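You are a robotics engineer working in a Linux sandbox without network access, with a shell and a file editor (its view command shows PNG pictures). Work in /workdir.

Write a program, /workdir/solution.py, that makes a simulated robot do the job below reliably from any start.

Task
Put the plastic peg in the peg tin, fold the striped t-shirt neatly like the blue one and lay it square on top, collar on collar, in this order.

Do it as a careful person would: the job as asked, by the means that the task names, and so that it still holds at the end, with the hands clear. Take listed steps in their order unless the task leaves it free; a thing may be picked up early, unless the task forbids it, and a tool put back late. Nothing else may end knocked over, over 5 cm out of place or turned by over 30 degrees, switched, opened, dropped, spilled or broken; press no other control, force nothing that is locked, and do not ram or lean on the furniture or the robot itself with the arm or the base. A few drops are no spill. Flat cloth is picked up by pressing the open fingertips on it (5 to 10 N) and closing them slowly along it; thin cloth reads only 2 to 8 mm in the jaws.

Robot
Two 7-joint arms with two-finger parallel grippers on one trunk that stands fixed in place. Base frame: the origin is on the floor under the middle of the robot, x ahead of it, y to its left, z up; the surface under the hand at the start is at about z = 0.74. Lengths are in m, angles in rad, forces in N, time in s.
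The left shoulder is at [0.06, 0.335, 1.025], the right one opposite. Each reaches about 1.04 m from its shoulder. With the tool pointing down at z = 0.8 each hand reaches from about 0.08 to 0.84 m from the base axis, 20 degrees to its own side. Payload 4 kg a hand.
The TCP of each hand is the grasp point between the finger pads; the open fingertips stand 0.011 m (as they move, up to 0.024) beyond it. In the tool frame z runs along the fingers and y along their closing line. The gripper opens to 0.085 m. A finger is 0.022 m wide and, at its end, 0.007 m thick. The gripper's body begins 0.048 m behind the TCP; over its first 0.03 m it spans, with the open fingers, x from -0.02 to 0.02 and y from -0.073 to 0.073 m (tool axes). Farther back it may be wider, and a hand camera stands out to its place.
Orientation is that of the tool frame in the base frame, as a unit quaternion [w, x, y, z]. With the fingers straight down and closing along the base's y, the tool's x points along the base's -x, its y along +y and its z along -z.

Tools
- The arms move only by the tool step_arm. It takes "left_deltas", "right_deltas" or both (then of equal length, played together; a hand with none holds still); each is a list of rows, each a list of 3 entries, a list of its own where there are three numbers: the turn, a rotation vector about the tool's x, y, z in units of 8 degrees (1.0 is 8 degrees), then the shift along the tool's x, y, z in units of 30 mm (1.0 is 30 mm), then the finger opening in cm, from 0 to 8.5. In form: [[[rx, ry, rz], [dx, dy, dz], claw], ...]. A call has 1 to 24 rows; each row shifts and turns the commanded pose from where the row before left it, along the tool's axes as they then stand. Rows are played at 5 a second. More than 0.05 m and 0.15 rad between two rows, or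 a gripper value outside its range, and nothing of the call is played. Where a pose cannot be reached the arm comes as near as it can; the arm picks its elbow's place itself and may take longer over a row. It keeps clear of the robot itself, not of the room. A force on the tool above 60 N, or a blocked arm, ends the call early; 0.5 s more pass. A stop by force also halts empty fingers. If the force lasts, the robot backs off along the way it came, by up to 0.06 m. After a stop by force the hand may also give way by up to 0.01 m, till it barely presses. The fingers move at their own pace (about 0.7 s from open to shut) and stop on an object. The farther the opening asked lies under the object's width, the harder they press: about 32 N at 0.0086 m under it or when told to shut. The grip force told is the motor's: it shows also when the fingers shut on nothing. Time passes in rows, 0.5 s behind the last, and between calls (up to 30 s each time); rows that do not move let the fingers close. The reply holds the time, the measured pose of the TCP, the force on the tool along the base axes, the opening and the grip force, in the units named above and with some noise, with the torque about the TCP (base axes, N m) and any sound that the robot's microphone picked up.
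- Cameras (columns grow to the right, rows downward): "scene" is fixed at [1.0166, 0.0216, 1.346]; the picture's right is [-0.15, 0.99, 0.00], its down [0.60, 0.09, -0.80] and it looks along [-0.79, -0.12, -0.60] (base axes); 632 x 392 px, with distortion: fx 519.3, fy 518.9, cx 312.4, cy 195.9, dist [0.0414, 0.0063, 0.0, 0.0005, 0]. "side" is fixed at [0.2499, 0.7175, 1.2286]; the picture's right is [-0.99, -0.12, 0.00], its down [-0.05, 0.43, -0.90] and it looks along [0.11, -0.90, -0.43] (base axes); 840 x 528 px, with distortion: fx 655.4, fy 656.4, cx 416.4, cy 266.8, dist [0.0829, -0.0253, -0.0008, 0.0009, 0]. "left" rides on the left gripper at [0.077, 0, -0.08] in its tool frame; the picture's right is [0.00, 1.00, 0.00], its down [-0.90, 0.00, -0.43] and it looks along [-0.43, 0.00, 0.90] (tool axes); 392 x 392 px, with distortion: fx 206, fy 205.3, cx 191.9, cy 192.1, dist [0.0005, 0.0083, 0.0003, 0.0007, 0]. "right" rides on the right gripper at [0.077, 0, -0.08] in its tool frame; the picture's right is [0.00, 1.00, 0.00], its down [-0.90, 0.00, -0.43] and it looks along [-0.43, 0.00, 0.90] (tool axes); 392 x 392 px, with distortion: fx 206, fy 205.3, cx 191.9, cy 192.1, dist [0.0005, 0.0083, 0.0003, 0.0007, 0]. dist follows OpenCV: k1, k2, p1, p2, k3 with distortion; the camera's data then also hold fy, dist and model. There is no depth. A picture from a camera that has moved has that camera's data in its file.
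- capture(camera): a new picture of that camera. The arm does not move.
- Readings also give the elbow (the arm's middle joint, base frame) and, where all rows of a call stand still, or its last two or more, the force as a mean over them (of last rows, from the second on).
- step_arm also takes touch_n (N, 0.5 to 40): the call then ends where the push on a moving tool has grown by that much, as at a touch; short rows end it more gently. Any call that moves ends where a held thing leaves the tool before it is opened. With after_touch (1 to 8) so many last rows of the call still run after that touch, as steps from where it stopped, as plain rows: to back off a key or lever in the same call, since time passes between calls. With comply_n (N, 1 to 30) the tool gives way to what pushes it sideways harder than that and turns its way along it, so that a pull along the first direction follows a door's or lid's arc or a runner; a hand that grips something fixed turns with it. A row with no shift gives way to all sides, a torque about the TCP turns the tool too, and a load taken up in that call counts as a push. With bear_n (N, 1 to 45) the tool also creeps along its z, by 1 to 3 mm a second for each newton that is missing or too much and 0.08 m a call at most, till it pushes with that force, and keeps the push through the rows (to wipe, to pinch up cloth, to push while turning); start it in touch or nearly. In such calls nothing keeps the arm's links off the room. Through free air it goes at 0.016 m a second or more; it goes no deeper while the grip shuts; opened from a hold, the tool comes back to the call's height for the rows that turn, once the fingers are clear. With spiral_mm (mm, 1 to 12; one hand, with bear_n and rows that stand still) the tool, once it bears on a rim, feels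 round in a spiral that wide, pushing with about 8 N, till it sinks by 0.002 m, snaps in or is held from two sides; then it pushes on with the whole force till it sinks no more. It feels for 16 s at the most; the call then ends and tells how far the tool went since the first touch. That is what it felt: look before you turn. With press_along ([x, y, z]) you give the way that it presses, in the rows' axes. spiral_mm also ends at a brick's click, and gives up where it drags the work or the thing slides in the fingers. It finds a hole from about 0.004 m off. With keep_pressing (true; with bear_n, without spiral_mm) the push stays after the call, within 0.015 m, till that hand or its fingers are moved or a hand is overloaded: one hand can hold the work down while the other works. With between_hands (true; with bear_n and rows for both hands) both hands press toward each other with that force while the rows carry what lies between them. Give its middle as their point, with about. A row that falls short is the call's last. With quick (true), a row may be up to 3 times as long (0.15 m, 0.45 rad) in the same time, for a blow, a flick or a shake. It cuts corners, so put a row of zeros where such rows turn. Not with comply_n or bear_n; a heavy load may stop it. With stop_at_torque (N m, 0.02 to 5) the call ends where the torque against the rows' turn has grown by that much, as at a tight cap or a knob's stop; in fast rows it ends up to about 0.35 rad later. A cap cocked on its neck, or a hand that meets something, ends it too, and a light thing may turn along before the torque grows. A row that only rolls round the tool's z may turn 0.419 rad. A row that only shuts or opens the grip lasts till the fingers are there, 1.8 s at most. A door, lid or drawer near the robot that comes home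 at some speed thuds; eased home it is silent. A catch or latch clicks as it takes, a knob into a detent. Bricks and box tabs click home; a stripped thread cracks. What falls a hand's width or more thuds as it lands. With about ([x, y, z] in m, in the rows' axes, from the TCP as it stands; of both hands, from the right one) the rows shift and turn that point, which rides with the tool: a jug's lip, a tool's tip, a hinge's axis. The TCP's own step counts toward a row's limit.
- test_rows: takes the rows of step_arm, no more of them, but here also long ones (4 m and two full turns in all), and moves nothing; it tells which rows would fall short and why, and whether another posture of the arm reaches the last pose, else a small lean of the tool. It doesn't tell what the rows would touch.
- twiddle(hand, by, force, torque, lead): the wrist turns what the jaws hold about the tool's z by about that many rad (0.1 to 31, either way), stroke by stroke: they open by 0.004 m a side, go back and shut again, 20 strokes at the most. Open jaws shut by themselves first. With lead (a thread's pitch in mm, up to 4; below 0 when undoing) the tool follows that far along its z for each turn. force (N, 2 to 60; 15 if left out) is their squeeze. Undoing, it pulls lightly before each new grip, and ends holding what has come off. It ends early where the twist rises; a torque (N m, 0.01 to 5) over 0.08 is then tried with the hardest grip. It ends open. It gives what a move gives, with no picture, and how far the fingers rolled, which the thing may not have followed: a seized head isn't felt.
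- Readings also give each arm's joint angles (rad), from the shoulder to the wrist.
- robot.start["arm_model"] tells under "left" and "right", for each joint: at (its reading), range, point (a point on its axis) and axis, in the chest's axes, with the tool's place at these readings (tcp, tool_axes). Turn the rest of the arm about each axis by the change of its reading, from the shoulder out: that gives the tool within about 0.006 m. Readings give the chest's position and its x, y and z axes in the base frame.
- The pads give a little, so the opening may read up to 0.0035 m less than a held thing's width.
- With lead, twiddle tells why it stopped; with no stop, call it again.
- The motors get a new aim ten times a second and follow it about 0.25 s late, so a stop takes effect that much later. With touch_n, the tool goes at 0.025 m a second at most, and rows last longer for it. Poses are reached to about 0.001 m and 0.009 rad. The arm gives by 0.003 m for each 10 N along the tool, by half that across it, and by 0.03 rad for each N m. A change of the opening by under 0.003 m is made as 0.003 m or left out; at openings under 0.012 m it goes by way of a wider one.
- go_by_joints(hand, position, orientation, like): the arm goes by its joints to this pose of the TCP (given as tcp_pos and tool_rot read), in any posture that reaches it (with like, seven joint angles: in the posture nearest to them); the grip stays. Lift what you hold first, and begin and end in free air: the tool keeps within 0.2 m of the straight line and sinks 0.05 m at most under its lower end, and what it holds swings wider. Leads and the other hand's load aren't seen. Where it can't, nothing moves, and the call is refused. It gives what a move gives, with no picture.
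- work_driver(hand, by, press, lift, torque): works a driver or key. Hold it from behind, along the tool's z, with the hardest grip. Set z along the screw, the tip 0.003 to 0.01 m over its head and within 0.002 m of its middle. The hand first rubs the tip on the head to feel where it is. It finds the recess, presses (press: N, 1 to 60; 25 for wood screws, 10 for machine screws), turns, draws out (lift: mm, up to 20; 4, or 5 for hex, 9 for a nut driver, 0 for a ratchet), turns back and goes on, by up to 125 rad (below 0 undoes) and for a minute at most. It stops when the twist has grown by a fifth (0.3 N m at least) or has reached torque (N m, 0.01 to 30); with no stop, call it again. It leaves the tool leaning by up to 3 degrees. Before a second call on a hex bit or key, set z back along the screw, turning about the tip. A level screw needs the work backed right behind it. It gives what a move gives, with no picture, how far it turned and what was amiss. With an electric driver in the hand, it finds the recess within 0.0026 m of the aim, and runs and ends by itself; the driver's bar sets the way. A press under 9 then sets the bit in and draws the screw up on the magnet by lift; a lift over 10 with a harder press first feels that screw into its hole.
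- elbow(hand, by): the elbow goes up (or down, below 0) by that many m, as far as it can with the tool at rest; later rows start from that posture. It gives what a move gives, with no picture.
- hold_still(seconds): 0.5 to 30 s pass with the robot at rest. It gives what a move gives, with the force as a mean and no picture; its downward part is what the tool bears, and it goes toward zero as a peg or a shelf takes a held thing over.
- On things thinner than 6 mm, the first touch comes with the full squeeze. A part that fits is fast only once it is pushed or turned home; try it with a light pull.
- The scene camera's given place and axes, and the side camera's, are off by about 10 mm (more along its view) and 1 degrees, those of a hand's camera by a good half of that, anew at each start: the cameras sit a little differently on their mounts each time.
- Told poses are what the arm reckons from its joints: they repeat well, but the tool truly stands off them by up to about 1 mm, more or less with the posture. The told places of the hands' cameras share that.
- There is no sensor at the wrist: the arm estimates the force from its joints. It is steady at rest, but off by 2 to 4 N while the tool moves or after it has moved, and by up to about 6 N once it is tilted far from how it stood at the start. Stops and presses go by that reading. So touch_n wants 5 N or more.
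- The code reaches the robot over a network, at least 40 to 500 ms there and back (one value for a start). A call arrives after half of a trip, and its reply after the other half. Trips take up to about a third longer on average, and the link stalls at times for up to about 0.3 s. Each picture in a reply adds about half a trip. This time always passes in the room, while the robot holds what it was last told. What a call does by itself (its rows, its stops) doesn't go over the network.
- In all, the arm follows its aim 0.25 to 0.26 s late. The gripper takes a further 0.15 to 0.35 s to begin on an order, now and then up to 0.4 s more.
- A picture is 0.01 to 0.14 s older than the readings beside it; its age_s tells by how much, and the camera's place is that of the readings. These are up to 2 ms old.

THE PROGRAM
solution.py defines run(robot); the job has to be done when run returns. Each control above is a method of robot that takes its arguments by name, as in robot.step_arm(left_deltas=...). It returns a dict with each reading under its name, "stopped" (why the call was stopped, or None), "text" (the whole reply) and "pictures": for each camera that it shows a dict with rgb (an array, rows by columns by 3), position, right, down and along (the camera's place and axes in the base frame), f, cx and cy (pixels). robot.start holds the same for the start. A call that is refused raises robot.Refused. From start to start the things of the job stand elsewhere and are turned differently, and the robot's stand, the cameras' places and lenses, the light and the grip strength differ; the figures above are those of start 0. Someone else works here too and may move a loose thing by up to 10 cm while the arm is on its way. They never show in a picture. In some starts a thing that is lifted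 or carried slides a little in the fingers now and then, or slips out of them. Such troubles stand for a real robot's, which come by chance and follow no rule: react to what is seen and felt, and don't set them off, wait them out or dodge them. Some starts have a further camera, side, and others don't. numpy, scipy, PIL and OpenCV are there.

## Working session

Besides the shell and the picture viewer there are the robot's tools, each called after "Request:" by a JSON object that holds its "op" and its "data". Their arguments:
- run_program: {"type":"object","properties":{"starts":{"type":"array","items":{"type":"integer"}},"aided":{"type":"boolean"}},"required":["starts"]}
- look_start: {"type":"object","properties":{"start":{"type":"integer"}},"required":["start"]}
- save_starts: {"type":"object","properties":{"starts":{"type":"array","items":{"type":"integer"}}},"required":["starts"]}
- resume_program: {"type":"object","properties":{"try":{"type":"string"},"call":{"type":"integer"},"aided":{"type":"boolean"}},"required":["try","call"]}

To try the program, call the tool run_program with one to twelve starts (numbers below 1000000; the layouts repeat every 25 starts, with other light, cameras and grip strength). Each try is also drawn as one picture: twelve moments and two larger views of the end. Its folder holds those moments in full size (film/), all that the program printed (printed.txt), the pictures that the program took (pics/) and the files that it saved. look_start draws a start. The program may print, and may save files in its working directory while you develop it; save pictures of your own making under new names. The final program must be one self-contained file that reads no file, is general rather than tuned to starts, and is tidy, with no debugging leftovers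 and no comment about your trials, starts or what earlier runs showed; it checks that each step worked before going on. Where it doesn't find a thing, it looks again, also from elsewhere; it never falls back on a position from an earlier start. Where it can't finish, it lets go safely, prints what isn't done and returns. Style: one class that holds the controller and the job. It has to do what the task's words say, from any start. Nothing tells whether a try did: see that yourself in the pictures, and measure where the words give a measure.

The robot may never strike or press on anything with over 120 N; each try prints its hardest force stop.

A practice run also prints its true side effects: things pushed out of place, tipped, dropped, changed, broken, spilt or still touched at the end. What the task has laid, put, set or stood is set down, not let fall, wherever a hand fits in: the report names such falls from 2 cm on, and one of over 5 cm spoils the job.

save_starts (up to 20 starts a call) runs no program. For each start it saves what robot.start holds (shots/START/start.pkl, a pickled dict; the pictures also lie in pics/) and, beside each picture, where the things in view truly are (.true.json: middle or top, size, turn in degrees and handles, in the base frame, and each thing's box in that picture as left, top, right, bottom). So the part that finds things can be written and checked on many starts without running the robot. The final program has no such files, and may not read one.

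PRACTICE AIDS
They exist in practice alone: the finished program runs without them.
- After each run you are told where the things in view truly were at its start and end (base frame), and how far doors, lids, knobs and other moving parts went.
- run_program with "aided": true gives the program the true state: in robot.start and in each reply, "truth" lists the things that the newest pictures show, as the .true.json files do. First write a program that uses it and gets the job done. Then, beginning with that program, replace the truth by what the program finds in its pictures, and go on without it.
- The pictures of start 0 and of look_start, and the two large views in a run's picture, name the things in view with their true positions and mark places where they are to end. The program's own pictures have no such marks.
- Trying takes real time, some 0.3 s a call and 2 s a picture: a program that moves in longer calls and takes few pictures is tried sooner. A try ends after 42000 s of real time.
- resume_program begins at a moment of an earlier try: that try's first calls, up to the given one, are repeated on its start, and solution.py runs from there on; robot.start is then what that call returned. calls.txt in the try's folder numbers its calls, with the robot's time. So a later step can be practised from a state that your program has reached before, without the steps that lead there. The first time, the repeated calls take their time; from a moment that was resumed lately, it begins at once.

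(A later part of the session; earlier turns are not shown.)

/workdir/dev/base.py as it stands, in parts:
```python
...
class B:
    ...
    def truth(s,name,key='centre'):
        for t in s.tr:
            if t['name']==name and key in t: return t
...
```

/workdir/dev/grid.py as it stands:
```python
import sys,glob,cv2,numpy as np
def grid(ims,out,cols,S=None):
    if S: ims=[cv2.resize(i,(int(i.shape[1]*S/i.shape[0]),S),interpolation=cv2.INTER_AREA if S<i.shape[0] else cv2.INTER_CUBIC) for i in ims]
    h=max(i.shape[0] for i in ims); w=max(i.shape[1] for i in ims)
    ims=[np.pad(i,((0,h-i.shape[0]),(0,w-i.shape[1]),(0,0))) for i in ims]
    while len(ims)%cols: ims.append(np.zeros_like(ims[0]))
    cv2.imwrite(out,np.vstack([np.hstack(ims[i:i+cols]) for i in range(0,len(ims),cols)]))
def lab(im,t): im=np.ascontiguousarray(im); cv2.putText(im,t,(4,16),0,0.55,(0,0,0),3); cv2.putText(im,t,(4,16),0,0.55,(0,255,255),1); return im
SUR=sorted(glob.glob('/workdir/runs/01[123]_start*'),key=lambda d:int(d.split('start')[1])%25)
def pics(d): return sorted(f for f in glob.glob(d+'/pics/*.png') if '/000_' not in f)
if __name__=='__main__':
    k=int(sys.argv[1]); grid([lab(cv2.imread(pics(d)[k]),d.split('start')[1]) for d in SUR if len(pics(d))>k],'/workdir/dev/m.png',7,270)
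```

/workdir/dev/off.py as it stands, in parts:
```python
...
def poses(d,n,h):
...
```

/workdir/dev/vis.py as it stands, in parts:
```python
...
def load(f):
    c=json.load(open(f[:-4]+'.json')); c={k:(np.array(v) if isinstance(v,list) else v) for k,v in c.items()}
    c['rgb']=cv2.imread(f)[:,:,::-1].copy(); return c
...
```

```bash
cd /workdir/dev; cat log.py; cat mk2.py; cat var.py; cat summ.py; cat pk.py; ls -t /workdir | head -30
```

```text
# dev logger
import json,sys,traceback
class Tap:
    def __init__(s,r): s.r=r; s.start=r.start; s.Refused=r.Refused; s.n=0; s.last=r.start; s.poses={}; s.job=None; s.extra=True
    def note(s,*a):
        with open('log.txt','a') as f: print(*a,file=f)
    def step_arm(s,**k):
        s.n+=1; L=s.last=s.r.step_arm(**k); J=s.job; J.reply=L
        who='/'.join(f.name for f in traceback.extract_stack()[-6:-2] if f.name not in('move','run','work','<module>'))
        s.note(s.n,f"[{L['clock']:.1f}]",who,*[f"{h[0]}:{J.here(h)[:3].round(3).tolist()} {J.here(h)[3:6].round().astype(int).tolist()} F{L[h+'_wrist_force']} gap{L[h+'_finger_gap']*1000:.1f} g{L[h+'_grasp_force']}" for h in SIDES if h+'_deltas' in k],L['stopped'] or '')
        with open('text.txt','a') as f: print('##',s.n,who,'\n'+L['text'],file=f)
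        if s.extra and 'bear_n' not in k and any(k[h+'_deltas'][-1][2]==0 for h in SIDES if h+'_deltas' in k) and not getattr(J,'air',0):
            for c in('scene','side'):
                if c in s.start['pictures']: s.capture(camera=c)
        return L
    def other(s,name,k):
        s.n+=1
        try: L=s.last=getattr(s.r,name)(**k)
        except s.Refused as e: s.note(s.n,name,'REFUSED',e); raise
        s.note(s.n,f"[{L['clock']:.1f}]",name,k['hand'],L[k['hand']+'_joint angles'],L['stopped'] or '')
        return L
    def go_by_joints(s,**k): return s.other('go_by_joints',k)
    def elbow(s,**k): return s.other('elbow',k)
    def capture(s,camera):
        s.n+=1; r=s.r.capture(camera=camera)
        s.poses[s.n]={k:v for k,v in s.last.items() if k.endswith(('_tcp_pos','_tool_rot','_finger_gap'))}
        s.poses[s.n]['mount']={h:m.tolist() for h,m in s.job.mount.items()}; s.poses[s.n]['truth']=r.get('truth')
        json.dump(s.poses,open('poses.json','w')); return r
_find=Job.find
def _logged(s,view,colour,*a,**k):
    r=_find(s,view,colour,*a,**k); s.robot.note('   ',s.robot.n,colour,r and {k:np.round(v,3).tolist() for k,v in r.items()}); return r
Job.find=_logged
def run(robot):
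    t=Tap(robot); J=t.job=Job(t)
    try: J.work()
    except Exception as e: print('FAILED',repr(e),[f'{f.name}:{f.lineno}' for f in traceback.extract_tb(e.__traceback__)])
import sys
s=open('/workdir/dev/job.py').read()
for f in sys.argv[1:]: s+='\n\n'+open('/workdir/dev/'+f).read()
open('/workdir/solution.py','w').write(s); compile(s,'s','exec')
# var.py "27:GRIP=..;TILT=.." ... -> v.py: sets globals by start (start.pkl must exist in shots)
import sys,pickle
T=[]
for a in sys.argv[1:]:
    n,c=a.split(':',1); s=pickle.load(open(f'/workdir/shots/{n}/start.pkl','rb')); T.append((list(s['left_tcp_pos'])+list(s['right_tcp_pos']),c))
open('/workdir/dev/v.py','w').write(f'''_T={T!r}
_run=run
def run(robot):
    k=np.r_[robot.start['left_tcp_pos'],robot.start['right_tcp_pos']]; c=min(_T,key=lambda t:np.linalg.norm(k-t[0]))[1]; print(c); exec(c,globals()); _run(robot)
''')
import sys,re,json,numpy as np
from top import finds
for d in sys.argv[1:]:
    L=open(d+'/log.txt').read().splitlines(); F=finds(d); g=lambda l:'/'.join(re.findall(r'gap([\d.]+)',l))
    print('==',d.split('start')[1],open(d+'/printed.txt').read().strip().replace('\n',' | ')[:300])
    print('  gaps',' '.join((l.split()[2].split('/')[-1][:3]+':'+g(l)) for l in L if re.search(r'gap\d\.',l) and re.search(r'tuck|fold_onto',l)))
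    for n,c,r in F:
        if r['sizes']: print('  ',n,np.round(np.array(r['sizes'])*1000).astype(int).tolist(),'seen',r['seen'],'rag',r['ragged'],end=';')
    print(); print('  push',[re.search(r'F\[.*?\]',l)[0] for l in L if '/slide' in l][2::4],[l[-150:] for l in L if 'stopped' in l])
    P=list(json.load(open(d+'/poses.json')).values()); t=P[-1]['truth']
    if t:
        T={x['name']:x for x in t}; s=T.get('striped t-shirt'); b=T.get('folded blue t-shirt')
        if s and b:
            a=np.radians(b['yaw']+90); R=np.array([[np.cos(a),-np.sin(a)],[np.sin(a),np.cos(a)]]); loc=lambda p:((np.array(p)[...,:2]-b['centre'][:2])@R*1000).round().astype(int).tolist()
            print('  TRUE corners',sorted(loc(s['corners']),key=lambda p:(p[0]>0,p[1]>0)),'neck',loc(s['neck']),'mid',loc(s['centre']),'hem',loc(s['own_corners'][:2]),'top',round((s['top_z']-.782)*1000))
# packet views only
from top import *
ims=[]
for d in sys.argv[1:]:
    P=panels(d); F=[f for f in finds(d) if f[2]['sizes']]; k=[i for i,f in enumerate(F) if len(f[2]['sizes'])==4 and f[2]['sizes'][2]>-.1]
    ims.append(P[k[0]] if k else P[-1])
grid(ims,'m.png',min(6,len(ims)))
dev
runs
solution.py
shots
pics
start0
```

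```bash
cd /workdir/dev; sed -n 290,455p job.py
```

```text
        if brown.any():
            tones -= np.median(tones[brown], axis=0)
        red, blue, bright = np.moveaxis(tones, 2, 0)
        masks = {"wood": (np.abs(red) < 0.13) & (np.abs(blue) < 0.16) & (bright > -1.2),
                 "cloth": (red < -0.11) & (red > -0.42) & (blue > 0.16) & (bright > -0.9),
                 "blue": (red < -0.27) & (blue > 0.38) & (bright > -1.6),
                 "red": red > 0.27,
                 "green": (red < -0.33) & (blue < 0.2)}
        kernel = cv2.getStructuringElement(cv2.MORPH_ELLIPSE, (7, 7))
        for name, mask in masks.items():
            mask = cv2.morphologyEx((mask & clear).astype(np.uint8), cv2.MORPH_CLOSE, kernel)
            masks[name] = cv2.morphologyEx(mask, cv2.MORPH_OPEN, kernel)
        deep_blue = cv2.blur(((red < -0.42) & (blue > 0.6)).astype(np.float32), (25, 25)) > 0.7
        masks["blue"] &= cv2.dilate(deep_blue.astype(np.uint8), np.ones((31, 31), np.uint8))
        masks["cloth"] = cv2.morphologyEx(masks["cloth"] & ~masks["blue"], cv2.MORPH_OPEN, kernel)
        return masks

    def homography(self, view, height, mount=None):
        """From (x, y) at a height over the table to pixels; mount corrects the camera's seat."""
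        mount = self.mount[view["hand"]] if mount is None else mount
        eye = view["eye"] + view["axes"] @ mount[:3]
        axes = view["axes"] @ Rotation.from_rotvec(mount[3:]).as_matrix()
        return view["lens"] @ axes.T @ np.column_stack([(1, 0, 0), (0, 1, 0), (0, 0, TABLE + height) - eye])

    @staticmethod
    def border(view, colour):
        """Pixel pairs, on the edge and just outside it, where the colour meets another known one."""
        mask = view["masks"][colour]
        others = np.any([m for name, m in view["masks"].items() if name != colour], axis=0) & (mask == 0)
        contours = cv2.findContours(mask, cv2.RETR_EXTERNAL, cv2.CHAIN_APPROX_NONE)[0]
        edge = np.vstack([np.zeros((0, 2), int)] + [c[::3, 0] for c in contours if len(c) > 40])
        slope = np.dstack(np.gradient(cv2.GaussianBlur(mask.astype(np.float32), (0, 0), 3))[::-1])
        slope = slope[edge[:, 1], edge[:, 0]]
        outside = edge - 7 * slope / (np.linalg.norm(slope, axis=1, keepdims=True) + 1e-9)
        columns, rows = np.clip(outside.round().astype(int), 0, np.array(mask.shape[::-1]) - 1).T
        return np.stack([edge, outside], axis=1)[others[rows, columns]]

    def misfit(self, pairs, homography, pose, outline):
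        """The edge points in the pose, and how far each lies outside the outline's side that faces its way."""
        rays = np.dstack([pairs, np.ones(pairs.shape[:2])]) @ np.linalg.inv(homography).T
        points, outside = np.moveaxis(self.local(pose, rays[..., :2] / rays[..., 2:]), 1, 0)
        facing = (outside - points) / (np.linalg.norm(outside - points, axis=1, keepdims=True) + 1e-9)
        sides = np.roll(outline, -1, axis=0) - outline
        lengths = np.linalg.norm(sides, axis=1) + 1e-9
        normals = sides[:, ::-1] * (-1, 1) / lengths[:, None]
        offsets = points[:, None] - outline
        offsets -= np.clip(np.sum(offsets * sides, axis=2) / lengths ** 2, 0, 1)[..., None] * sides
        distances = np.linalg.norm(offsets, axis=2)
        best = np.arange(len(points)), np.argmin(distances + (facing @ normals.T < 0.3), axis=1)
        return points, distances[best] * np.sign(np.sum(offsets * normals, axis=2)[best])

    def search(self, view, colour, outline, height, yaws, around, radius):
        """The rough pose at which the outline holds the most of the colour and has the least around it."""
        cell = 0.004
        extent = int(np.linalg.norm(outline, axis=1).max() / cell) + 7
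        half = int(radius / cell) + extent
        grid = np.array([[cell, 0, around[0] - half * cell], [0, cell, around[1] - half * cell], [0, 0, 1]])
        own, wood = (cv2.warpPerspective(view["masks"][name].astype(np.float32),
                                         self.homography(view, height) @ grid, (2 * half + 1,) * 2,
                                         flags=cv2.INTER_LINEAR | cv2.WARP_INVERSE_MAP)
                     for name in (colour, "wood"))
        best = (-np.inf, None)
        for yaw in yaws:
            inside = np.zeros((2 * extent + 1,) * 2, np.float32)
            cv2.fillPoly(inside, [(self.place([0, 0, yaw], outline) / cell + extent).round().astype(np.int32)], 1)
            ring = cv2.dilate(inside, np.ones((9, 9), np.uint8)) - inside
            score = cv2.matchTemplate(own, inside - ring, cv2.TM_CCORR)
            score -= cv2.matchTemplate(wood, inside, cv2.TM_CCORR)
            _, top, _, corner = cv2.minMaxLoc(score)
            if top > best[0]:
                best = (top, np.r_[(grid @ [corner[0] + extent, corner[1] + extent, 1])[:2], yaw])
        return best[1]

    def find(self, view, colour, shape, height, yaws, around, radius, sizes=()):
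        """Fits the outline shape(*sizes) to a thing of that colour; None where there is no such thing.

        Gives its pose, its sizes, the share of the outline that was seen, and how far the colour
        sticks out of it.
        """
        pairs, homography = self.border(view, colour), self.homography(view, height)
        if len(pairs) < 10:
            return None
        fit = np.r_[self.search(view, colour, shape(*sizes), height, yaws, around, radius), sizes]
        near = pairs[np.abs(self.misfit(pairs, homography, fit[:3], shape(*sizes))[1]) < 0.035]
        if len(near) < 10:
            return None

        def residuals(x):
            return np.r_[self.misfit(near, homography, x[:3], shape(*x[3:]))[1], 0.1 * (x[3:] - sizes)]

        for scale in (0.008, 0.002):
            fit = least_squares(residuals, fit, loss="cauchy", f_scale=scale, max_nfev=25,
                                x_scale=[1, 1, 300] + [1] * len(sizes)).x
        outline = shape(*fit[3:])
        points, outside = self.misfit(pairs, homography, fit[:3], outline)
        samples = np.vstack([np.linspace(a, b, int(np.linalg.norm(b - a) / 0.003) + 1)
                             for a, b in zip(outline, np.roll(outline, -1, axis=0))])
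        seen = np.mean(cKDTree(points).query(samples)[0] < 0.006 + 0.025 * np.abs(outline).max())
        if seen < 0.3:
            return None
        beside = (np.abs(outside) < 0.12) & (points[:, 0] > outline[:, 0].min() + 0.02)
        return {"pose": fit[:3], "sizes": fit[3:], "seen": seen,
                "ragged": np.sort(np.r_[np.zeros(5), outside[beside]])[-5]}

    def find_peg(self, view, around, radius):
        return self.find(view, "green", lambda: self.rectangle(PEG), PEG[2] / 2, range(0, 180, 10), around, radius)

    def find_tin(self, view, around, radius):
        return self.find(view, "red", lambda: self.rectangle(TIN), TIN[2], range(-90, 90, 6), around, radius)

    def find_pile(self, view, around, radius):
        outline = np.vstack([FOLDED, FOLDED[-2::-1] * (1, -1)])
        return self.find(view, "blue", lambda: outline, PILE_HEIGHT - 0.006, range(-48, 49, 6), around, radius)

    def find_spread(self, view, around, radius):
        return self.find(view, "cloth", self.shirt_outline, 0.003, range(-40, 41, 4), around, radius)

    def find_tucked(self, view, around, radius):
        """The shirt with its left side folded; sizes: that fold's distance at hem and shoulder."""
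        return self.find(view, "cloth", lambda low, high: self.shirt_outline((low, high)), 0.005,
                         range(-24, 25, 3), around, radius, (HALF_WIDTH, HALF_WIDTH))

    def find_strip(self, view, around, radius):
        return self.find_folded(view, around, radius, HEM, 0.007)

    def find_packet(self, view, around, radius):
        return self.find_folded(view, around, radius, TOP - 2 * HALF_LENGTH, PILE_HEIGHT + 0.014)

    def find_folded(self, view, around, radius, bottom, height):
        """The shirt with both sides folded; sizes: half widths below and above, bottom's u, collar's v."""
        def shape(low, high, end, collar):
            return self.shirt_outline((low, high), (low, high), end, collar)

        return self.find(view, "cloth", shape, height, range(-42, 43, 3), around, radius,
                         (HALF_WIDTH, HALF_WIDTH, bottom, 0.0))

    def seek(self, hand, finder, targets, distance, what):
        """Looks at the targets in turn, and closer at anything seen in part, till the thing is in plain view."""
        for target in targets:
            for _ in range(2):
                thing = finder(self.look(hand, target, distance), target, 0.26)
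                if thing is None:
                    break
                if thing["seen"] > 0.6:
                    return thing
                target = thing["pose"][:2]
        raise RuntimeError(f"{what} is not to be seen")

    def calibrate(self):
        """Finds how the hand cameras sit on their mounts, from views of the spread shirt."""
        pose = self.seek("right", self.find_spread, SHIRT_VIEWS, 0.48, "the spread shirt")["pose"]
        views = [self.look("right", pose, 0.44, yaw) for yaw in (270, 180, 90)]
        views.append(self.look("left", self.place(pose, (0, 0.15)), 0.42))
        self.fit_mounts(views, pose)

    def fit_mounts(self, views, pose):
        outline, edges = self.shirt_outline(), []
        for view in views:
            pairs = self.border(view, "cloth")
            edges.append(pairs[np.abs(self.misfit(pairs, self.homography(view, 0.003), pose, outline)[1]) < 0.04])

        def residuals(x):
            mounts = dict(zip(SIDES, x[3:].reshape(2, 6)))
            misses = [self.misfit(edge, self.homography(view, 0.003, mounts[view["hand"]]), x[:3], outline)[1]
                      for view, edge in zip(views, edges)]
            return np.r_[0.002 * np.arcsinh(np.concatenate(misses) / 0.002),
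```

```bash
cd /workdir; ls runs; ls runs/*021* | head -30; cat dev/top.py; cat dev/off.py
```

```text
003_start0
004_start0
005_start0
005_start25
005_start26
006_start10
006_start11
006_start19
006_start2
006_start7
006_start9
007_start10
007_start11
007_start14
007_start19
007_start2
007_start24
007_start28
007_start3
007_start36
007_start39
007_start7
007_start9
008_start11
008_start14
008_start16
008_start24
009_start11
010_start0
010_start1
010_start20
011_start14
011_start2
011_start3
011_start6
012_start50
012_start51
012_start54
012_start55
012_start57
012_start58
012_start59
012_start60
012_start61
012_start62
012_start63
013_start65
013_start66
013_start67
013_start68
013_start69
013_start70
013_start71
013_start72
013_start73
013_start74
014_start102
014_start103
014_start106
014_start111
014_start113
014_start116
014_start119
014_start120
015_start106
016_start103
016_start106
016_start113
016_start116
017_start100
017_start103
018_start102
018_start103
018_start114
018_start120
018_start122
019_start100
019_start106
019_start111
019_start114
019_start120
020_start111
021_start16
021_start19
021_start22
021_start27
021_start28
021_start38
runs/021_start16:
calls.txt
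film
film.png
log.txt
pics
poses.json
printed.txt
solution.py
text.txt

runs/021_start19:
calls.txt
film
film.png
log.txt
pics
poses.json
printed.txt
solution.py
text.txt

runs/021_start22:
calls.txt
film
film.png
log.txt
pics
poses.json
printed.txt
# top views (orthographic, calibrated) of the right camera's pictures in a run: top.py out cols dirs... 
import sys,re,ast
from off import *
from grid import grid,lab
def finds(d):
    out=[]
    for l in open(d+'/log.txt'):
        m=re.match(r'\s+(\d+) (cloth|blue) (\{.*\})',l)
        if m: out.append((int(m[1]),m[2],ast.literal_eval(m[3])))
    return out
def ortho(d,n,centre,z,size=(.36,.36),px=1000,h='right'):
    J=job.Job(Fake()); P=json.load(open(d+'/poses.json'))[str(n)]; J.mount={k:np.array(v) for k,v in P['mount'].items()}
    f=fileof(d,n); c=load(f); v=see(J,f)
    K=np.array([[c['f'],0,c['cx']],[0,c.get('fy',c['f']),c['cy']],[0,0,1]]); W,H=int(size[1]*px),int(size[0]*px)
    rgb=cv2.undistort(c['rgb'],K,np.array(c.get('dist',[0]*5),float))
    cs,sn=J.heading(centre[2]); A=np.array([[0,-1/px,size[0]/2],[-1/px,0,size[1]/2],[0,0,1]]); B=np.array([[cs,-sn,centre[0]],[sn,cs,centre[1]],[0,0,1]])
    M=np.diag([.5,.5,1])@J.homography(v,z)@B@A
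    return cv2.warpPerspective(rgb[:,:,::-1],M,(W,H),flags=cv2.INTER_CUBIC|cv2.WARP_INVERSE_MAP)
def box(im,hl,hw,px=1000,col=(255,0,255)):
    H,W=im.shape[:2]; cv2.rectangle(im,(int(W/2-hw*px),int(H/2-hl*px)),(int(W/2+hw*px),int(H/2+hl*px)),col,1); return im
def panels(d):
    F=[f for f in finds(d)]; s=d.split('start')[1]; out=[]; pile=None
    for n,col,r in F:
        k=len(r['sizes'])
        if col=='blue': pile=r['pose']
        if k==2: out.append(lab(box(ortho(d,n,r['pose'],.005,(.52,.40),700),.22,.0945,700),f'{s} {n}'))
        if k==4 and r['sizes'][2]<-.1: out.append(lab(box(ortho(d,n,r['pose'],.007,(.52,.40),700),.22,.0945,700),f'{s} {n}'))
        elif k==4:
            J=job.Job(Fake()); mid=np.r_[J.place(np.array(r['pose']),((.231+r['sizes'][2])/2,0)),r['pose'][2]]
            c=pile if np.linalg.norm(mid[:2]-pile[:2])<.08 else mid
            out.append(lab(box(ortho(d,n,c,.056,(.364,.28)),.1145,.0945),f'{s} {n}'))
    return out
if __name__=='__main__':
    R=[panels(d) for d in sys.argv[2:]]; k=max(map(len,R)); R=[r+[np.zeros_like(R[0][0])]*(k-len(r)) for r in R]
    grid([r[i] for i in range(k) for r in R],sys.argv[1],len(R))
# offline access to saved pictures through the program's own eyes
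import importlib,sys,json,time,numpy as np,cv2
from col import *
import job
from scipy.spatial.transform import Rotation as Rot
AX=np.array([[0,1,0],[-0.9,0,-0.43],[-0.43,0,0.9]]).T
class Fake:
    def __init__(s): s.start={}
    def capture(s,camera): return s.next
def see(J,f,gap=0.085,d=None):
    c=load(f); h='left' if 'left' in f else 'right'
    # tool pose from the start's own camera seat
    import os,re
    d=os.path.dirname(os.path.dirname(f)); n=int(os.path.basename(f)[:3])
    tcp,q=poses(d,n,h)
    J.robot.next={'pictures':{h:c}}; J.reply={h+'_tcp_pos':tcp,h+'_tool_rot':q,h+'_finger_gap':gap}
    v=J.see(h); v['rgb']=c['rgb']; return v
def poses(d,n,h):
    import re,os
    if os.path.exists(d+'/poses.json'):
        P=json.load(open(d+'/poses.json')); r=list(P.values())[[int(os.path.basename(f)[:3]) for f in files(d)].index(n)]; return r[h+'_tcp_pos'],r[h+'_tool_rot']
    c=load(glob.glob(f'{d}/pics/{n:03d}_{h}.png')[0]); A=np.column_stack([c['right'],c['down'],c['along']])
    txt=open(d+'/text.txt').read()
    P=[np.array(eval(x)) for x in re.findall(h+r'_tcp_pos: (\[.*?\])',txt)]; Q=[eval(x) for x in re.findall(h+r'_tool_rot: (\[.*?\])',txt)]
    def err(p,q):
        R=Rot.from_quat(np.roll(q,-1)).as_matrix(); return np.linalg.norm(p+R@[0.077,0,-0.08]-c['position'])+0.1*np.linalg.norm(R@AX-A)
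    i=int(np.argmin([err(p,q) for p,q in zip(P,Q)])); return P[i].tolist(),Q[i]
COL={'wood':(60,110,150),'cloth':(255,255,255),'blue':(255,60,0),'red':(0,0,255),'green':(0,220,0)}
def draw(J,v,items=(),masks=False):
    im=cv2.resize(v['rgb'][:,:,::-1],None,fx=2,fy=2,interpolation=cv2.INTER_CUBIC)
    if masks:
        im=im//4
        for k,m in v['masks'].items(): im[m>0]=COL[k]
    for r,o,z in items:
        if r is None: continue
        p=np.c_[J.place(r['pose'],o),np.ones(len(o))]@J.homography(v,z).T
        cv2.polylines(im,[(p[:,:2]/p[:,2:]*8).astype(np.int32)],True,(255,0,255),1,cv2.LINE_AA,3)
    return im
def files(d): return sorted(f for f in glob.glob(d+'/pics/*.png') if '/000_' not in f)
def fileof(d,n): return files(d)[list(json.load(open(d+'/poses.json'))).index(str(n))]
```

```bash
cd /workdir/dev; python3 pk.py ../runs/021_start{27,28,38,16,19,22}; python3 summ.py ../runs/021_start{27,28,38,16,19,22}; cat ../runs/021_start22/log.txt | cut -c1-210 | tail -62
```

```text
== 27 GRIP,TILT,ROLL=.045,10,10 | packet [-14.  -3.] -2.4 [239. 202.] 2
  gaps pin:2.9/3.2 tuc:2.9/3.2 tuc:2.9/3.2 pin:3.2/4.5 tuc:3.2/3.8 tuc:3.2/3.8 pin:8.3/6.1 fol:4.8/6.1 fol:4.8/5.8 fol:4.8/5.8
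   49 [84, 80] seen 0.898 rag 0.003;   61 [82, 84, -212, -8] seen 0.923 rag 0.004;   84 [79, 101, -8, -8] seen 0.993 rag 0.002;   90 [79, 101, -7, -8] seen 0.985 rag 0.002;
  push ['F[0.7, 0.2, 1.1]', 'F[-0.7, 1.0, 2.0]'] []
  TRUE corners [[-125, -80], [-130, 71], [86, -104], [85, 87]] neck [94, -12] mid [-26, 2] hem [[45, 28], [62, -46]] top 41
== 28 GRIP,TILT,ROLL=.03,18,18 | packet [-21.  -3.] -6.2 [235. 194.] 3
  gaps pin:2.9/6.8 tuc:2.9/2.9 tuc:2.9/2.9 pin:2.9/3.2 tuc:2.9/3.2 tuc:2.9/3.2 pin:8.5/5.6 fol:5.2/4.9 fol:5.2/4.9 fol:5.2/4.3
   45 [86, 77] seen 0.952 rag 0.006;   57 [81, 84, -202, -3] seen 0.975 rag 0.011;   80 [78, 97, -4, -8] seen 0.989 rag 0.003;   86 [78, 97, -4, -8] seen 1.0 rag 0.003;
  push ['F[0.7, 1.0, -0.9]', 'F[-0.5, 1.5, -0.5]'] []
  TRUE corners [[-131, -73], [-118, 86], [74, -103], [83, 82]] neck [82, -23] mid [-28, 3] hem [[64, 54], [65, -32]] top 42
== 38 GRIP,TILT,ROLL=.038,13,13 | packet [-8. -3.] -0.5 [240. 206.] 2
  gaps pin:2.8/7.2 tuc:2.8/3.6 tuc:2.8/3.6 pin:3.2/7.2 tuc:3.2/3.6 tuc:3.2/3.6 pin:6.8/6.8 fol:6.4/6.4 fol:6.0/6.0 fol:6.0/6.0
   45 [78, 79] seen 0.954 rag 0.006;   57 [79, 86, -212, -6] seen 1.0 rag 0.004;   80 [78, 103, -9, -14] seen 1.0 rag 0.002;   86 [79, 103, -9, -13] seen 1.0 rag 0.002;
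  push ['F[3.1, -2.9, -1.2]', 'F[0.6, -2.5, -1.4]'] []
  TRUE corners [[-120, -82], [-123, 74], [90, -104], [88, 93]] neck [99, -13] mid [-19, 3] hem [[55, 43], [61, -24]] top 35
== 16 GRIP,TILT,ROLL=.066,0,25 | packet [-14.  -3.] 0.4 [238. 209.] 6
  gaps pin:3.2/3.6 tuc:3.2/3.6 tuc:3.2/3.6 pin:3.2/7.9 tuc:3.2/4.0 tuc:3.2/4.0 pin:6.5/6.7 fol:6.0/6.5 fol:6.0/6.5 fol:6.0/6.5
   47 [76, 83] seen 0.974 rag 0.005;   59 [85, 83, -207, -11] seen 1.0 rag 0.008;   82 [80, 104, -7, -7] seen 1.0 rag 0.006;   88 [79, 105, -7, -6] seen 1.0 rag 0.004;
  push ['F[-1.3, -0.1, -0.7]', 'F[-2.0, 0.6, -0.2]'] []
  TRUE corners [[-128, -87], [-131, 80], [91, -97], [76, 98]] neck [91, -7] mid [-26, 0] hem [[38, 23], [44, -33]] top 39
== 19 GRIP,TILT,ROLL=.045,10,28 | packet [-11.   3.] 1.9 [240. 184.] 2
  gaps pin:3.6/5.7 tuc:3.6/3.6 tuc:3.6/3.6 pin:5.7/5.7 tuc:3.1/5.2 tuc:3.1/5.2 pin:7.5/7.5 fol:6.8/6.8 fol:6.8/6.8 fol:6.8/6.8
   45 [73, 80] seen 0.952 rag 0.011;   57 [80, 79, -211, -1] seen 1.0 rag 0.006;   80 [77, 92, -9, 1] seen 1.0 rag 0.002;   86 [78, 92, -9, 1] seen 1.0 rag 0.002;
  push ['F[1.0, -1.8, 1.9]', 'F[0.4, -0.3, -1.5]'] []
  TRUE corners [[-124, -79], [-127, 76], [99, -77], [90, 95]] neck [95, 11] mid [-24, 6] hem [[42, 10], [37, -12]] top 40
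== 22 GRIP,TILT,ROLL=.022,22,22 | packet [-15.  -7.] -4.1 [239. 201.] 2
  gaps pin:3.6/4.3 tuc:3.6/4.3 tuc:3.6/4.3 pin:2.9/4.3 tuc:2.9/4.3 tuc:2.9/4.3 pin:8.3/7.9 fol:4.7/4.7 fol:4.7/4.7 fol:4.7/4.7
   45 [82, 77] seen 0.954 rag 0.004;   57 [81, 83, -213, -5] seen 1.0 rag 0.004;   80 [77, 100, -8, -10] seen 0.985 rag 0.002;   86 [76, 100, -8, -10] seen 0.982 rag 0.003;
  push ['F[-0.1, 0.7, -0.3]', 'F[2.0, 1.9, -0.3]'] []
  TRUE corners [[-124, -81], [-129, 75], [80, -113], [87, 72]] neck [92, -26] mid [-25, -5] hem [[43, 21], [70, -42]] top 45
7 [27.7] calibrate/look l:[0.5, 0.321, 0.98] [180, 20, 0] F[0.3, 0.8, 0.9] gap85.3 g0.0 r:[0.468, -0.264, 1.06] [270, 0, 14] F[2.1, -1.4, 0.0] gap85.3 g0.0 
9 [31.6] calibrate/look l:[0.5, 0.32, 0.98] [180, 20, 0] F[0.2, 0.7, 0.9] gap85.3 g0.1 r:[0.418, -0.216, 1.061] [180, 14, 0] F[0.6, 0.2, -0.5] gap85.3 g0.0 
11 [35.5] calibrate/look l:[0.499, 0.32, 0.98] [180, 20, 0] F[0.6, 0.3, 1.1] gap85.3 g0.0 r:[0.468, -0.165, 1.061] [90, 0, -14] F[-1.0, -2.1, 0.0] gap85.3 g0.1 
13 [39.3] calibrate/look l:[0.411, -0.066, 1.041] [180, 14, 0] F[-0.3, -1.0, 2.2] gap85.3 g0.0 r:[0.5, -0.421, 0.98] [180, 20, 0] F[1.5, -0.5, 0.6] gap85.3 g0.0 
15 [43.4] stow_peg/seek/look l:[0.432, 0.16, 1.021] [180, 14, 0] F[0.3, 0.3, 1.4] gap85.3 g0.1 r:[0.501, -0.421, 0.98] [180, 20, 0] F[0.0, -1.2, 1.3] gap85.3 g0.1 
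    16 red {'pose': [0.469, 0.164, -3.362], 'sizes': [], 'seen': 1.0, 'ragged': 0.001}
17 [45.9] stow_peg/seek/look l:[0.42, 0.164, 1.02] [180, 14, 0] F[0.6, -0.6, 1.8] gap85.3 g0.0 r:[0.5, -0.42, 0.98] [180, 20, 0] F[-1.7, -1.9, 0.1] gap85.3 g0.1 
    18 green {'pose': [0.379, 0.028, 55.969], 'sizes': [], 'seen': 0.97, 'ragged': 0.0}
19 [50.3] stow_peg/pick_peg l:[0.379, 0.027, 0.83] [56, 0, 0] F[-1.1, 0.8, 0.8] gap85.3 g0.1 
    20 green {'pose': [0.377, 0.03, 55.158], 'sizes': [], 'seen': 1.0, 'ragged': 0.0}
21 [52.5] stow_peg/pick_peg l:[0.377, 0.03, 0.79] [55, 0, 0] F[-1.3, 2.0, 1.3] gap42.1 g0.0 
22 [55.0] stow_peg/pick_peg l:[0.378, 0.03, 0.743] [55, 0, 0] F[-1.5, 1.6, 2.0] gap42.1 g0.1 
23 [57.3] stow_peg/pick_peg/set_claw l:[0.378, 0.03, 0.743] [55, 0, 0] F[-1.3, 1.5, 2.1] gap14.8 g24.6 
24 [61.8] stow_peg/set_peg_down l:[0.469, 0.164, 0.83] [177, 0, 0] F[-1.1, 0.4, 0.9] gap14.8 g24.3 
    25 red {'pose': [0.47, 0.163, -3.793], 'sizes': [], 'seen': 0.605, 'ragged': 0.001}
26 [66.2] stow_peg/set_peg_down l:[0.469, 0.163, 0.749] [177, 0, 0] F[0.7, 0.2, 0.7] gap14.8 g24.1 
27 [67.8] stow_peg/set_peg_down/set_claw l:[0.469, 0.164, 0.749] [177, 0, 0] F[0.4, -0.1, 0.7] gap31.7 g0.0 
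28 [70.7] stow_peg/seek/look l:[0.421, 0.165, 1.02] [180, 14, 0] F[0.1, 0.9, 1.9] gap85.3 g0.0 r:[0.5, -0.42, 0.98] [180, 20, 0] F[1.0, -0.7, 1.2] gap85.3 g0.0 
    29 red {'pose': [0.47, 0.164, -3.202], 'sizes': [], 'seen': 1.0, 'ragged': 0.001}
30 [72.5] stow_peg/seek/look l:[0.42, 0.163, 1.021] [180, 14, 0] F[0.0, 1.5, 0.8] gap85.3 g0.0 r:[0.5, -0.42, 0.98] [180, 20, 0] F[-0.5, -0.6, -1.9] gap85.3 g0.1 
    31 green {'pose': [0.465, 0.164, -0.319], 'sizes': [], 'seen': 0.727, 'ragged': 0.0}
32 [75.4] fold_sides/seek/look l:[0.5, 0.321, 0.981] [180, 20, 0] F[0.0, 1.1, 1.2] gap85.3 g0.0 r:[0.501, -0.159, 1.101] [180, 14, 0] F[-0.4, -1.7, 0.0] gap85.3 g0.0 
    33 cloth {'pose': [0.466, -0.211, 2.599], 'sizes': [], 'seen': 0.885, 'ragged': 0.004}
34 [79.8] fold_sides/tuck/pinch l:[0.637, -0.12, 0.748] [183, 28, 2] F[-0.9, 1.0, 0.4] gap35.3 g0.0 r:[0.269, -0.135, 0.742] [183, 0, 0] F[-1.1, 1.0, 0.7] gap34.9 g0.1 
35 [81.2] fold_sides/tuck/pinch l:[0.64, -0.12, 0.746] [183, 28, 2] F[-1.6, 0.7, 3.7] gap35.3 g0.3 r:[0.269, -0.135, 0.741] [183, 0, 0] F[-1.4, 0.0, 8.5] gap34.9 g0.8 
36 [83.8] fold_sides/tuck/pinch l:[0.644, -0.135, 0.747] [183, 28, 1] F[-1.2, 3.5, 8.8] gap3.6 g6.3 r:[0.271, -0.151, 0.743] [183, 0, 0] F[0.4, 2.6, 8.2] gap4.3 g14.7 
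37 [85.7] fold_sides/tuck l:[0.635, -0.153, 0.9] [182, 28, 1] F[-0.4, 1.5, 0.8] gap3.6 g5.5 r:[0.27, -0.166, 0.903] [182, 0, 0] F[0.8, 1.1, -0.1] gap4.3 g13.4 
40 [89.3] fold_sides/tuck l:[0.626, 0.05, 0.753] [182, 28, 1] F[-0.8, -0.6, 1.3] gap3.6 g5.8 r:[0.26, 0.035, 0.752] [183, 0, 0] F[-0.2, -1.4, -0.9] gap4.3 g13.8 
43 [92.8] fold_sides/tuck/release l:[0.624, 0.099, 0.801] [182, 28, 1] F[0.2, 0.5, -0.4] gap25.6 g0.0 r:[0.259, 0.085, 0.8] [183, 0, 0] F[-1.5, -0.7, -1.0] gap26.3 g0.0 
44 [95.4] fold_sides/seek/look l:[0.5, 0.319, 0.98] [180, 20, 0] F[-1.4, 0.1, 1.3] gap85.3 g0.1 r:[0.407, -0.024, 1.061] [180, 14, 0] F[0.9, 0.6, 0.2] gap85.3 g0.0 
    45 cloth {'pose': [0.458, -0.01, 6.315], 'sizes': [0.082, 0.077], 'seen': 0.954, 'ragged': 0.004}
46 [99.5] fold_sides/tuck/pinch l:[0.64, -0.075, 0.749] [186, 28, 3] F[-0.3, -0.2, 2.0] gap35.3 g0.1 r:[0.275, -0.115, 0.742] [186, 0, 0] F[-0.7, 0.9, 2.6] gap35.6 g0.4 
47 [100.8] fold_sides/tuck/pinch l:[0.643, -0.074, 0.746] [186, 28, 3] F[-2.4, 1.5, 6.1] gap35.3 g0.6 r:[0.276, -0.115, 0.741] [186, 0, 0] F[-1.3, 0.3, 5.9] gap35.6 g0.3 
48 [103.4] fold_sides/tuck/pinch l:[0.642, -0.057, 0.747] [186, 28, 3] F[0.3, -2.1, 6.7] gap2.9 g33.4 r:[0.274, -0.098, 0.743] [187, 0, 0] F[1.1, -4.9, 6.9] gap4.3 g8.5 
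49 [105.8] fold_sides/tuck l:[0.618, 0.11, 0.901] [186, 28, 3] F[-0.4, 0.1, 0.9] gap2.9 g33.1 r:[0.256, 0.065, 0.903] [186, 0, 0] F[0.6, -0.7, 1.0] gap4.3 g8.2 
52 [109.1] fold_sides/tuck l:[0.637, -0.057, 0.752] [186, 28, 3] F[-1.4, -0.3, 2.6] gap2.9 g33.2 r:[0.273, -0.1, 0.752] [186, 0, 0] F[-0.1, 0.1, 1.8] gap4.3 g8.4 
55 [112.4] fold_sides/tuck/release l:[0.641, -0.106, 0.801] [186, 28, 3] F[-0.1, 0.1, 0.5] gap25.9 g0.0 r:[0.278, -0.149, 0.8] [187, 0, 0] F[0.6, 1.2, -1.1] gap26.3 g0.1 
56 [115.6] fold_sides/seek/look l:[0.499, 0.319, 0.979] [180, 20, 0] F[-0.6, 1.1, 0.4] gap85.0 g0.1 r:[0.411, -0.009, 1.059] [180, 14, 0] F[-2.7, 0.9, 1.4] gap85.3 g0.1 
    57 cloth {'pose': [0.449, -0.019, 5.941], 'sizes': [0.081, 0.083, -0.213, -0.005], 'seen': 1.0, 'ragged': 0.004}
58 [119.9] fetch_pile/seek/look l:[0.5, 0.319, 0.98] [180, 20, 0] F[-0.1, 2.3, 0.5] gap85.0 g0.0 r:[0.469, -0.561, 1.02] [180, 14, 0] F[-1.8, 1.3, 1.0] gap85.3 g0.0 
    59 blue {'pose': [0.478, -0.646, -13.738], 'sizes': [], 'seen': 0.79, 'ragged': 0.002}
60 [124.4] fetch_pile/slide r:[0.455, -0.778, 0.777] [76, 1, 5] F[1.4, 0.1, 0.9] gap85.3 g0.1 
61 [127.0] fetch_pile/slide r:[0.456, -0.778, 0.732] [76, 1, 5] F[0.7, -0.2, 1.1] gap85.3 g0.0 
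62 [132.2] fetch_pile/slide r:[0.522, -0.358, 0.732] [85, 1, 5] F[-0.1, 0.7, -0.3] gap85.3 g0.0 
63 [133.9] fetch_pile/slide r:[0.52, -0.388, 0.852] [85, 1, 5] F[1.4, -1.3, -2.3] gap85.3 g0.0 
64 [137.4] fetch_pile/seek/look l:[0.5, 0.32, 0.98] [180, 20, 0] F[-0.9, -0.1, 2.3] gap85.0 g0.0 r:[0.45, -0.253, 1.019] [180, 14, 0] F[0.7, 0.4, -0.2] gap85.3 g0.0 
    65 blue {'pose': [0.516, -0.256, -1.042], 'sizes': [], 'seen': 1.0, 'ragged': 0.002}
66 [142.1] fold_onto/pinch l:[0.435, 0.003, 0.751] [276, 2, -22] F[0.3, 0.9, 1.7] gap40.0 g0.1 r:[0.439, -0.041, 0.753] [96, -2, 22] F[1.2, 0.1, 0.6] gap40.0 g0.1 
67 [143.5] fold_onto/pinch l:[0.436, 0.001, 0.748] [276, 3, -22] F[0.0, -0.7, 2.0] gap40.0 g0.1 r:[0.44, -0.038, 0.748] [96, -2, 22] F[-0.6, -1.4, 1.0] gap40.0 g0.4 
68 [146.3] fold_onto/pinch l:[0.455, 0.001, 0.748] [276, 2, -22] F[-1.5, 0.3, 6.1] gap8.3 g7.6 r:[0.458, -0.034, 0.748] [96, -2, 22] F[-0.7, -2.3, 6.5] gap7.9 g6.8 
69 [149.5] fold_onto l:[0.635, 0.023, 1.023] [276, 32, -19] F[0.3, 0.4, 0.2] gap4.7 g41.4 r:[0.641, -0.022, 1.021] [95, 28, 24] F[-1.4, -2.3, -0.1] gap4.7 g42.0 
72 [153.6] fold_onto l:[0.685, -0.237, 1.025] [269, 35, -22] F[-1.6, 0.3, 0.6] gap4.7 g40.7 r:[0.685, -0.281, 1.024] [89, 35, 22] F[1.2, -0.1, -1.1] gap4.7 g41.9 
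75 [158.8] fold_onto l:[0.404, -0.232, 0.803] [269, 24, -23] F[-0.4, 0.6, 3.5] gap4.7 g40.7 r:[0.404, -0.277, 0.803] [89, 16, 20] F[1.5, 0.6, 0.5] gap4.7 g41.4 
78 [162.9] fold_onto/release l:[0.354, -0.231, 0.857] [269, 25, -22] F[0.4, 0.4, 2.7] gap25.6 g0.1 r:[0.354, -0.277, 0.854] [89, 12, 19] F[0.3, -2.3, 0.5] gap25.6 g0.0 
79 [167.5] see_packet/seek/look l:[0.502, 0.318, 0.979] [180, 20, 0] F[-1.3, 1.3, 0.3] gap85.3 g0.1 r:[0.466, -0.256, 1.02] [180, 14, 0] F[-0.5, -0.1, 0.5] gap85.3 g0.1 
    80 cloth {'pose': [0.39, -0.253, -5.113], 'sizes': [0.077, 0.1, -0.008, -0.01], 'seen': 0.985, 'ragged': 0.002}
81 [171.8] return_pile/slide r:[0.523, -0.125, 0.779] [89, 0, -16] F[0.5, 0.5, -0.6] gap85.3 g0.1 
82 [174.4] return_pile/slide r:[0.522, -0.125, 0.733] [89, 0, -16] F[-0.4, 0.3, 1.0] gap85.3 g0.0 
83 [179.6] return_pile/slide r:[0.506, -0.548, 0.733] [77, -4, -15] F[2.0, 1.9, -0.3] gap85.3 g0.0 
84 [181.9] return_pile/slide r:[0.513, -0.518, 0.853] [76, -4, -16] F[1.1, -0.1, 0.5] gap85.3 g0.1 
85 [186.4] return_pile/see_packet/seek/look l:[0.499, 0.321, 0.98] [180, 20, 0] F[0.5, 0.8, -0.2] gap85.3 g0.1 r:[0.429, -0.646, 1.022] [180, 14, 0] F[1.8, 0.3, -0.5] gap85.3 g0.1 
    86 cloth {'pose': [0.357, -0.612, -17.83], 'sizes': [0.076, 0.1, -0.008, -0.01], 'seen': 0.982, 'ragged': 0.003}
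```

View /workdir/dev/m.png

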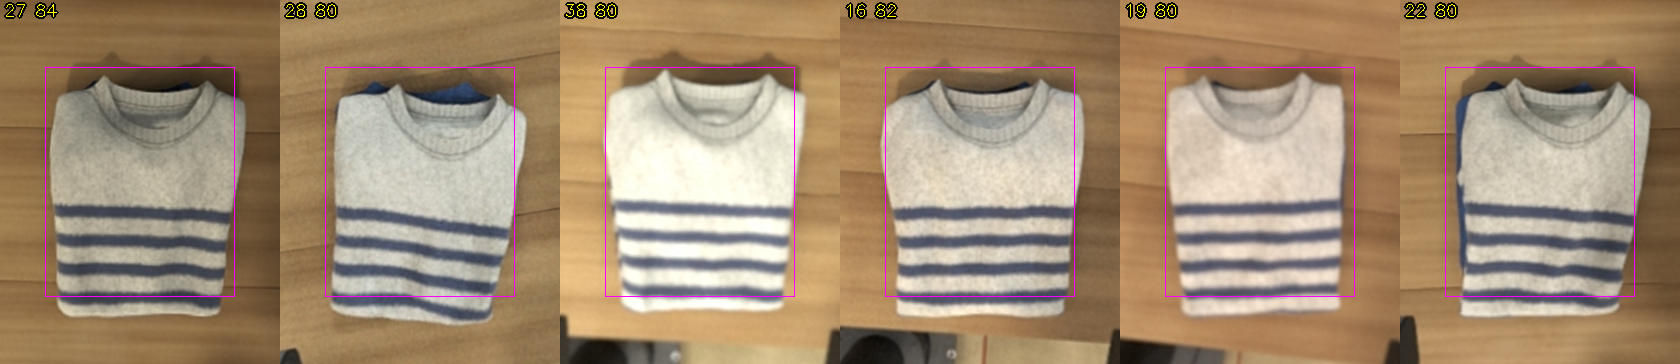

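```bash
cd /workdir; cat > dev/moved.py <<'E'
import json,glob,numpy as np,os
for d in sorted(glob.glob('/workdir/runs/01[1-9]*')+glob.glob('/workdir/runs/02*')):
    T=[]
    if os.path.exists(d+'/truth.jsonl'):
        for l in open(d+'/truth.jsonl'):
            x=json.loads(l); t=x if isinstance(x,list) else x.get('truth')
            if t and isinstance(t[0],dict): T.append(t)
            elif t and isinstance(t[-1],list): T.append(t[-1])
    elif os.path.exists(d+'/poses.json'): T=[p.get('truth') for p in json.load(open(d+'/poses.json')).values() if p.get('truth')]
    last={};out=[]
    for i,t in enumerate(T):
        for x in t:
            c=np.array(x.get('centre',x.get('top',[0,0]))[:2]); n=x['name']
            if n in last and np.linalg.norm(c-last[n])>.008: out.append(f"{i}:{n.replace('t-shirt','').replace('folded','').strip()}{np.linalg.norm(c-last[n])*100:.0f}")
            last[n]=c
    if T: print(os.path.basename(d),len(T),' '.join(out))
E
python3 dev/moved.py; grep -h -i -o "stopped[^.]*\." runs/0*/text.txt | sed 's/[0-9.]\+/N/g' | sort | uniq -c | sort -rn | head; sed -n 1,30p runs/021_start19/text.txt | cut -c1-300
```

```text
011_start14 9 3:plastic peg18
011_start2 9 3:plastic peg15
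011_start3 9 3:plastic peg16
011_start6 9 3:plastic peg14
012_start50 9 3:plastic peg22
012_start51 9 3:plastic peg16
012_start54 9 3:plastic peg23
012_start55 9 3:plastic peg16
012_start57 9 3:plastic peg19
012_start58 9 3:plastic peg16
012_start59 9 3:plastic peg18
012_start60 9 3:plastic peg22
012_start61 9 3:plastic peg7
012_start62 9 3:plastic peg13
012_start63 9 3:plastic peg15
013_start65 9 3:plastic peg22
013_start66 9 3:plastic peg28
013_start67 9 3:plastic peg16
013_start68 9 3:plastic peg19
013_start69 9 3:plastic peg18
013_start70 9 3:plastic peg22
013_start71 9 3:plastic peg19
013_start72 9 3:plastic peg16
013_start73 9 3:plastic peg23
013_start74 9 3:plastic peg14
019_start100 31 8:plastic peg22 12:striped2 14:striped14 16:striped2 17:striped12 19:striped8 21:striped2 23:blue35 23:red34 24:striped18 26:striped26 28:striped21
019_start106 32 8:plastic peg14 12:striped7 14:striped13 16:striped2 17:striped12 19:striped8 21:striped1 23:blue30 23:red29 24:striped18 26:striped23 28:striped20 31:striped28 31:blue29 31:red29
019_start111 31 8:plastic peg18 12:striped7 14:striped14 16:striped2 17:striped12 19:striped8 21:striped1 23:blue25 23:red24 24:striped18 26:striped23 28:striped21
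019_start114 32 8:plastic peg18 12:striped11 14:striped11 16:striped2 17:striped12 19:striped8 21:striped1 23:blue26 23:red25 24:striped18 26:striped27 28:striped20 31:striped23 31:blue25 31:red22
019_start120 32 8:plastic peg22 12:striped2 14:striped14 16:striped2 17:striped12 19:striped8 23:blue36 23:red35 24:striped18 26:striped26 28:striped20 31:striped35 31:blue33 31:red30
021_start16 33 9:plastic peg27 15:striped14 17:striped2 18:striped12 20:striped8 22:striped2 24:blue34 24:red34 25:striped17 27:striped26 29:striped19 32:striped33 32:blue34 32:red34
021_start19 32 8:plastic peg18 12:striped5 14:striped14 16:striped2 17:striped12 19:striped8 23:blue31 23:red32 24:striped17 26:striped24 28:striped20 31:striped32 31:blue31 31:red32
021_start22 32 8:plastic peg16 12:striped1 14:striped14 16:striped2 17:striped12 19:striped8 21:striped1 23:blue39 23:red39 24:striped17 26:striped27 28:striped20 31:striped38 31:blue39 31:red39
021_start27 34 8:plastic peg15 14:striped7 16:striped14 18:striped2 19:striped12 21:striped8 23:striped1 25:blue31 25:red31 26:striped18 28:striped26 30:striped20 33:striped31 33:blue31 33:red31
021_start28 32 8:plastic peg16 12:striped11 14:striped11 16:striped1 17:striped12 19:striped8 21:striped2 23:blue24 23:red23 24:striped17 26:striped29 28:striped20 30:striped1 31:striped24 31:blue23 31:red23
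021_start38 32 8:plastic peg15 12:striped8 14:striped13 16:striped2 17:striped12 19:striped8 21:striped1 23:blue29 23:red29 24:striped18 26:striped26 28:striped20 31:striped28 31:blue29 31:red29
## 1  
clock: 2.5
left_tcp_pos: [0.5147, 0.264, 1.0219]
left_tool_rot: [0.0, 0.936, -0.351, 0.002]
left_wrist_force: [0.4, -0.3, -2.5]
left_ft_torque: [0.14, 0.08, -0.12]
left_finger_gap: 0.0853
left_grasp_force: 0.0
left_joint angles: [0.628, 0.433, 0.742, 1.484, -0.297, 1.337, 0.852]
left_elbow: [0.2102, 0.23, 1.4049]
right_tcp_pos: [0.4914, -0.2337, 0.9805]
right_tool_rot: [0.0, 0.943, 0.331, 0.001]
right_wrist_force: [1.1, -1.8, 2.2]
right_ft_torque: [0.22, 0.11, 0.07]
right_finger_gap: 0.0853
right_grasp_force: 0.0
right_joint angles: [0.892, 0.508, 1.03, 1.637, -0.456, 1.253, 0.902]
right_elbow: [0.198, -0.1718, 1.39]
left joints allow a turn about the tool's z of: [2.443, -4.538]
right joints allow a turn about the tool's z of: [4.538, -2.443]
chest position: [-0.0, -0.0001, 1.0249]
chest axes: [[1.0, 0.0, 0.0], [0.0, 1.0, 0.0001], [0.0, -0.0001, 1.0]]
## 2 unwind_wrists 
clock: 4.4
left_tcp_pos: [0.492, 0.3206, 1.0023]
left_tool_rot: [0.0, 0.985, -0.002, 0.171]
left_wrist_force: [0.4, -0.5, -0.9]
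left_ft_torque: [0.3, -0.1, 0.16]
left_finger_gap: 0.0853
left_grasp_force: 0.0
```

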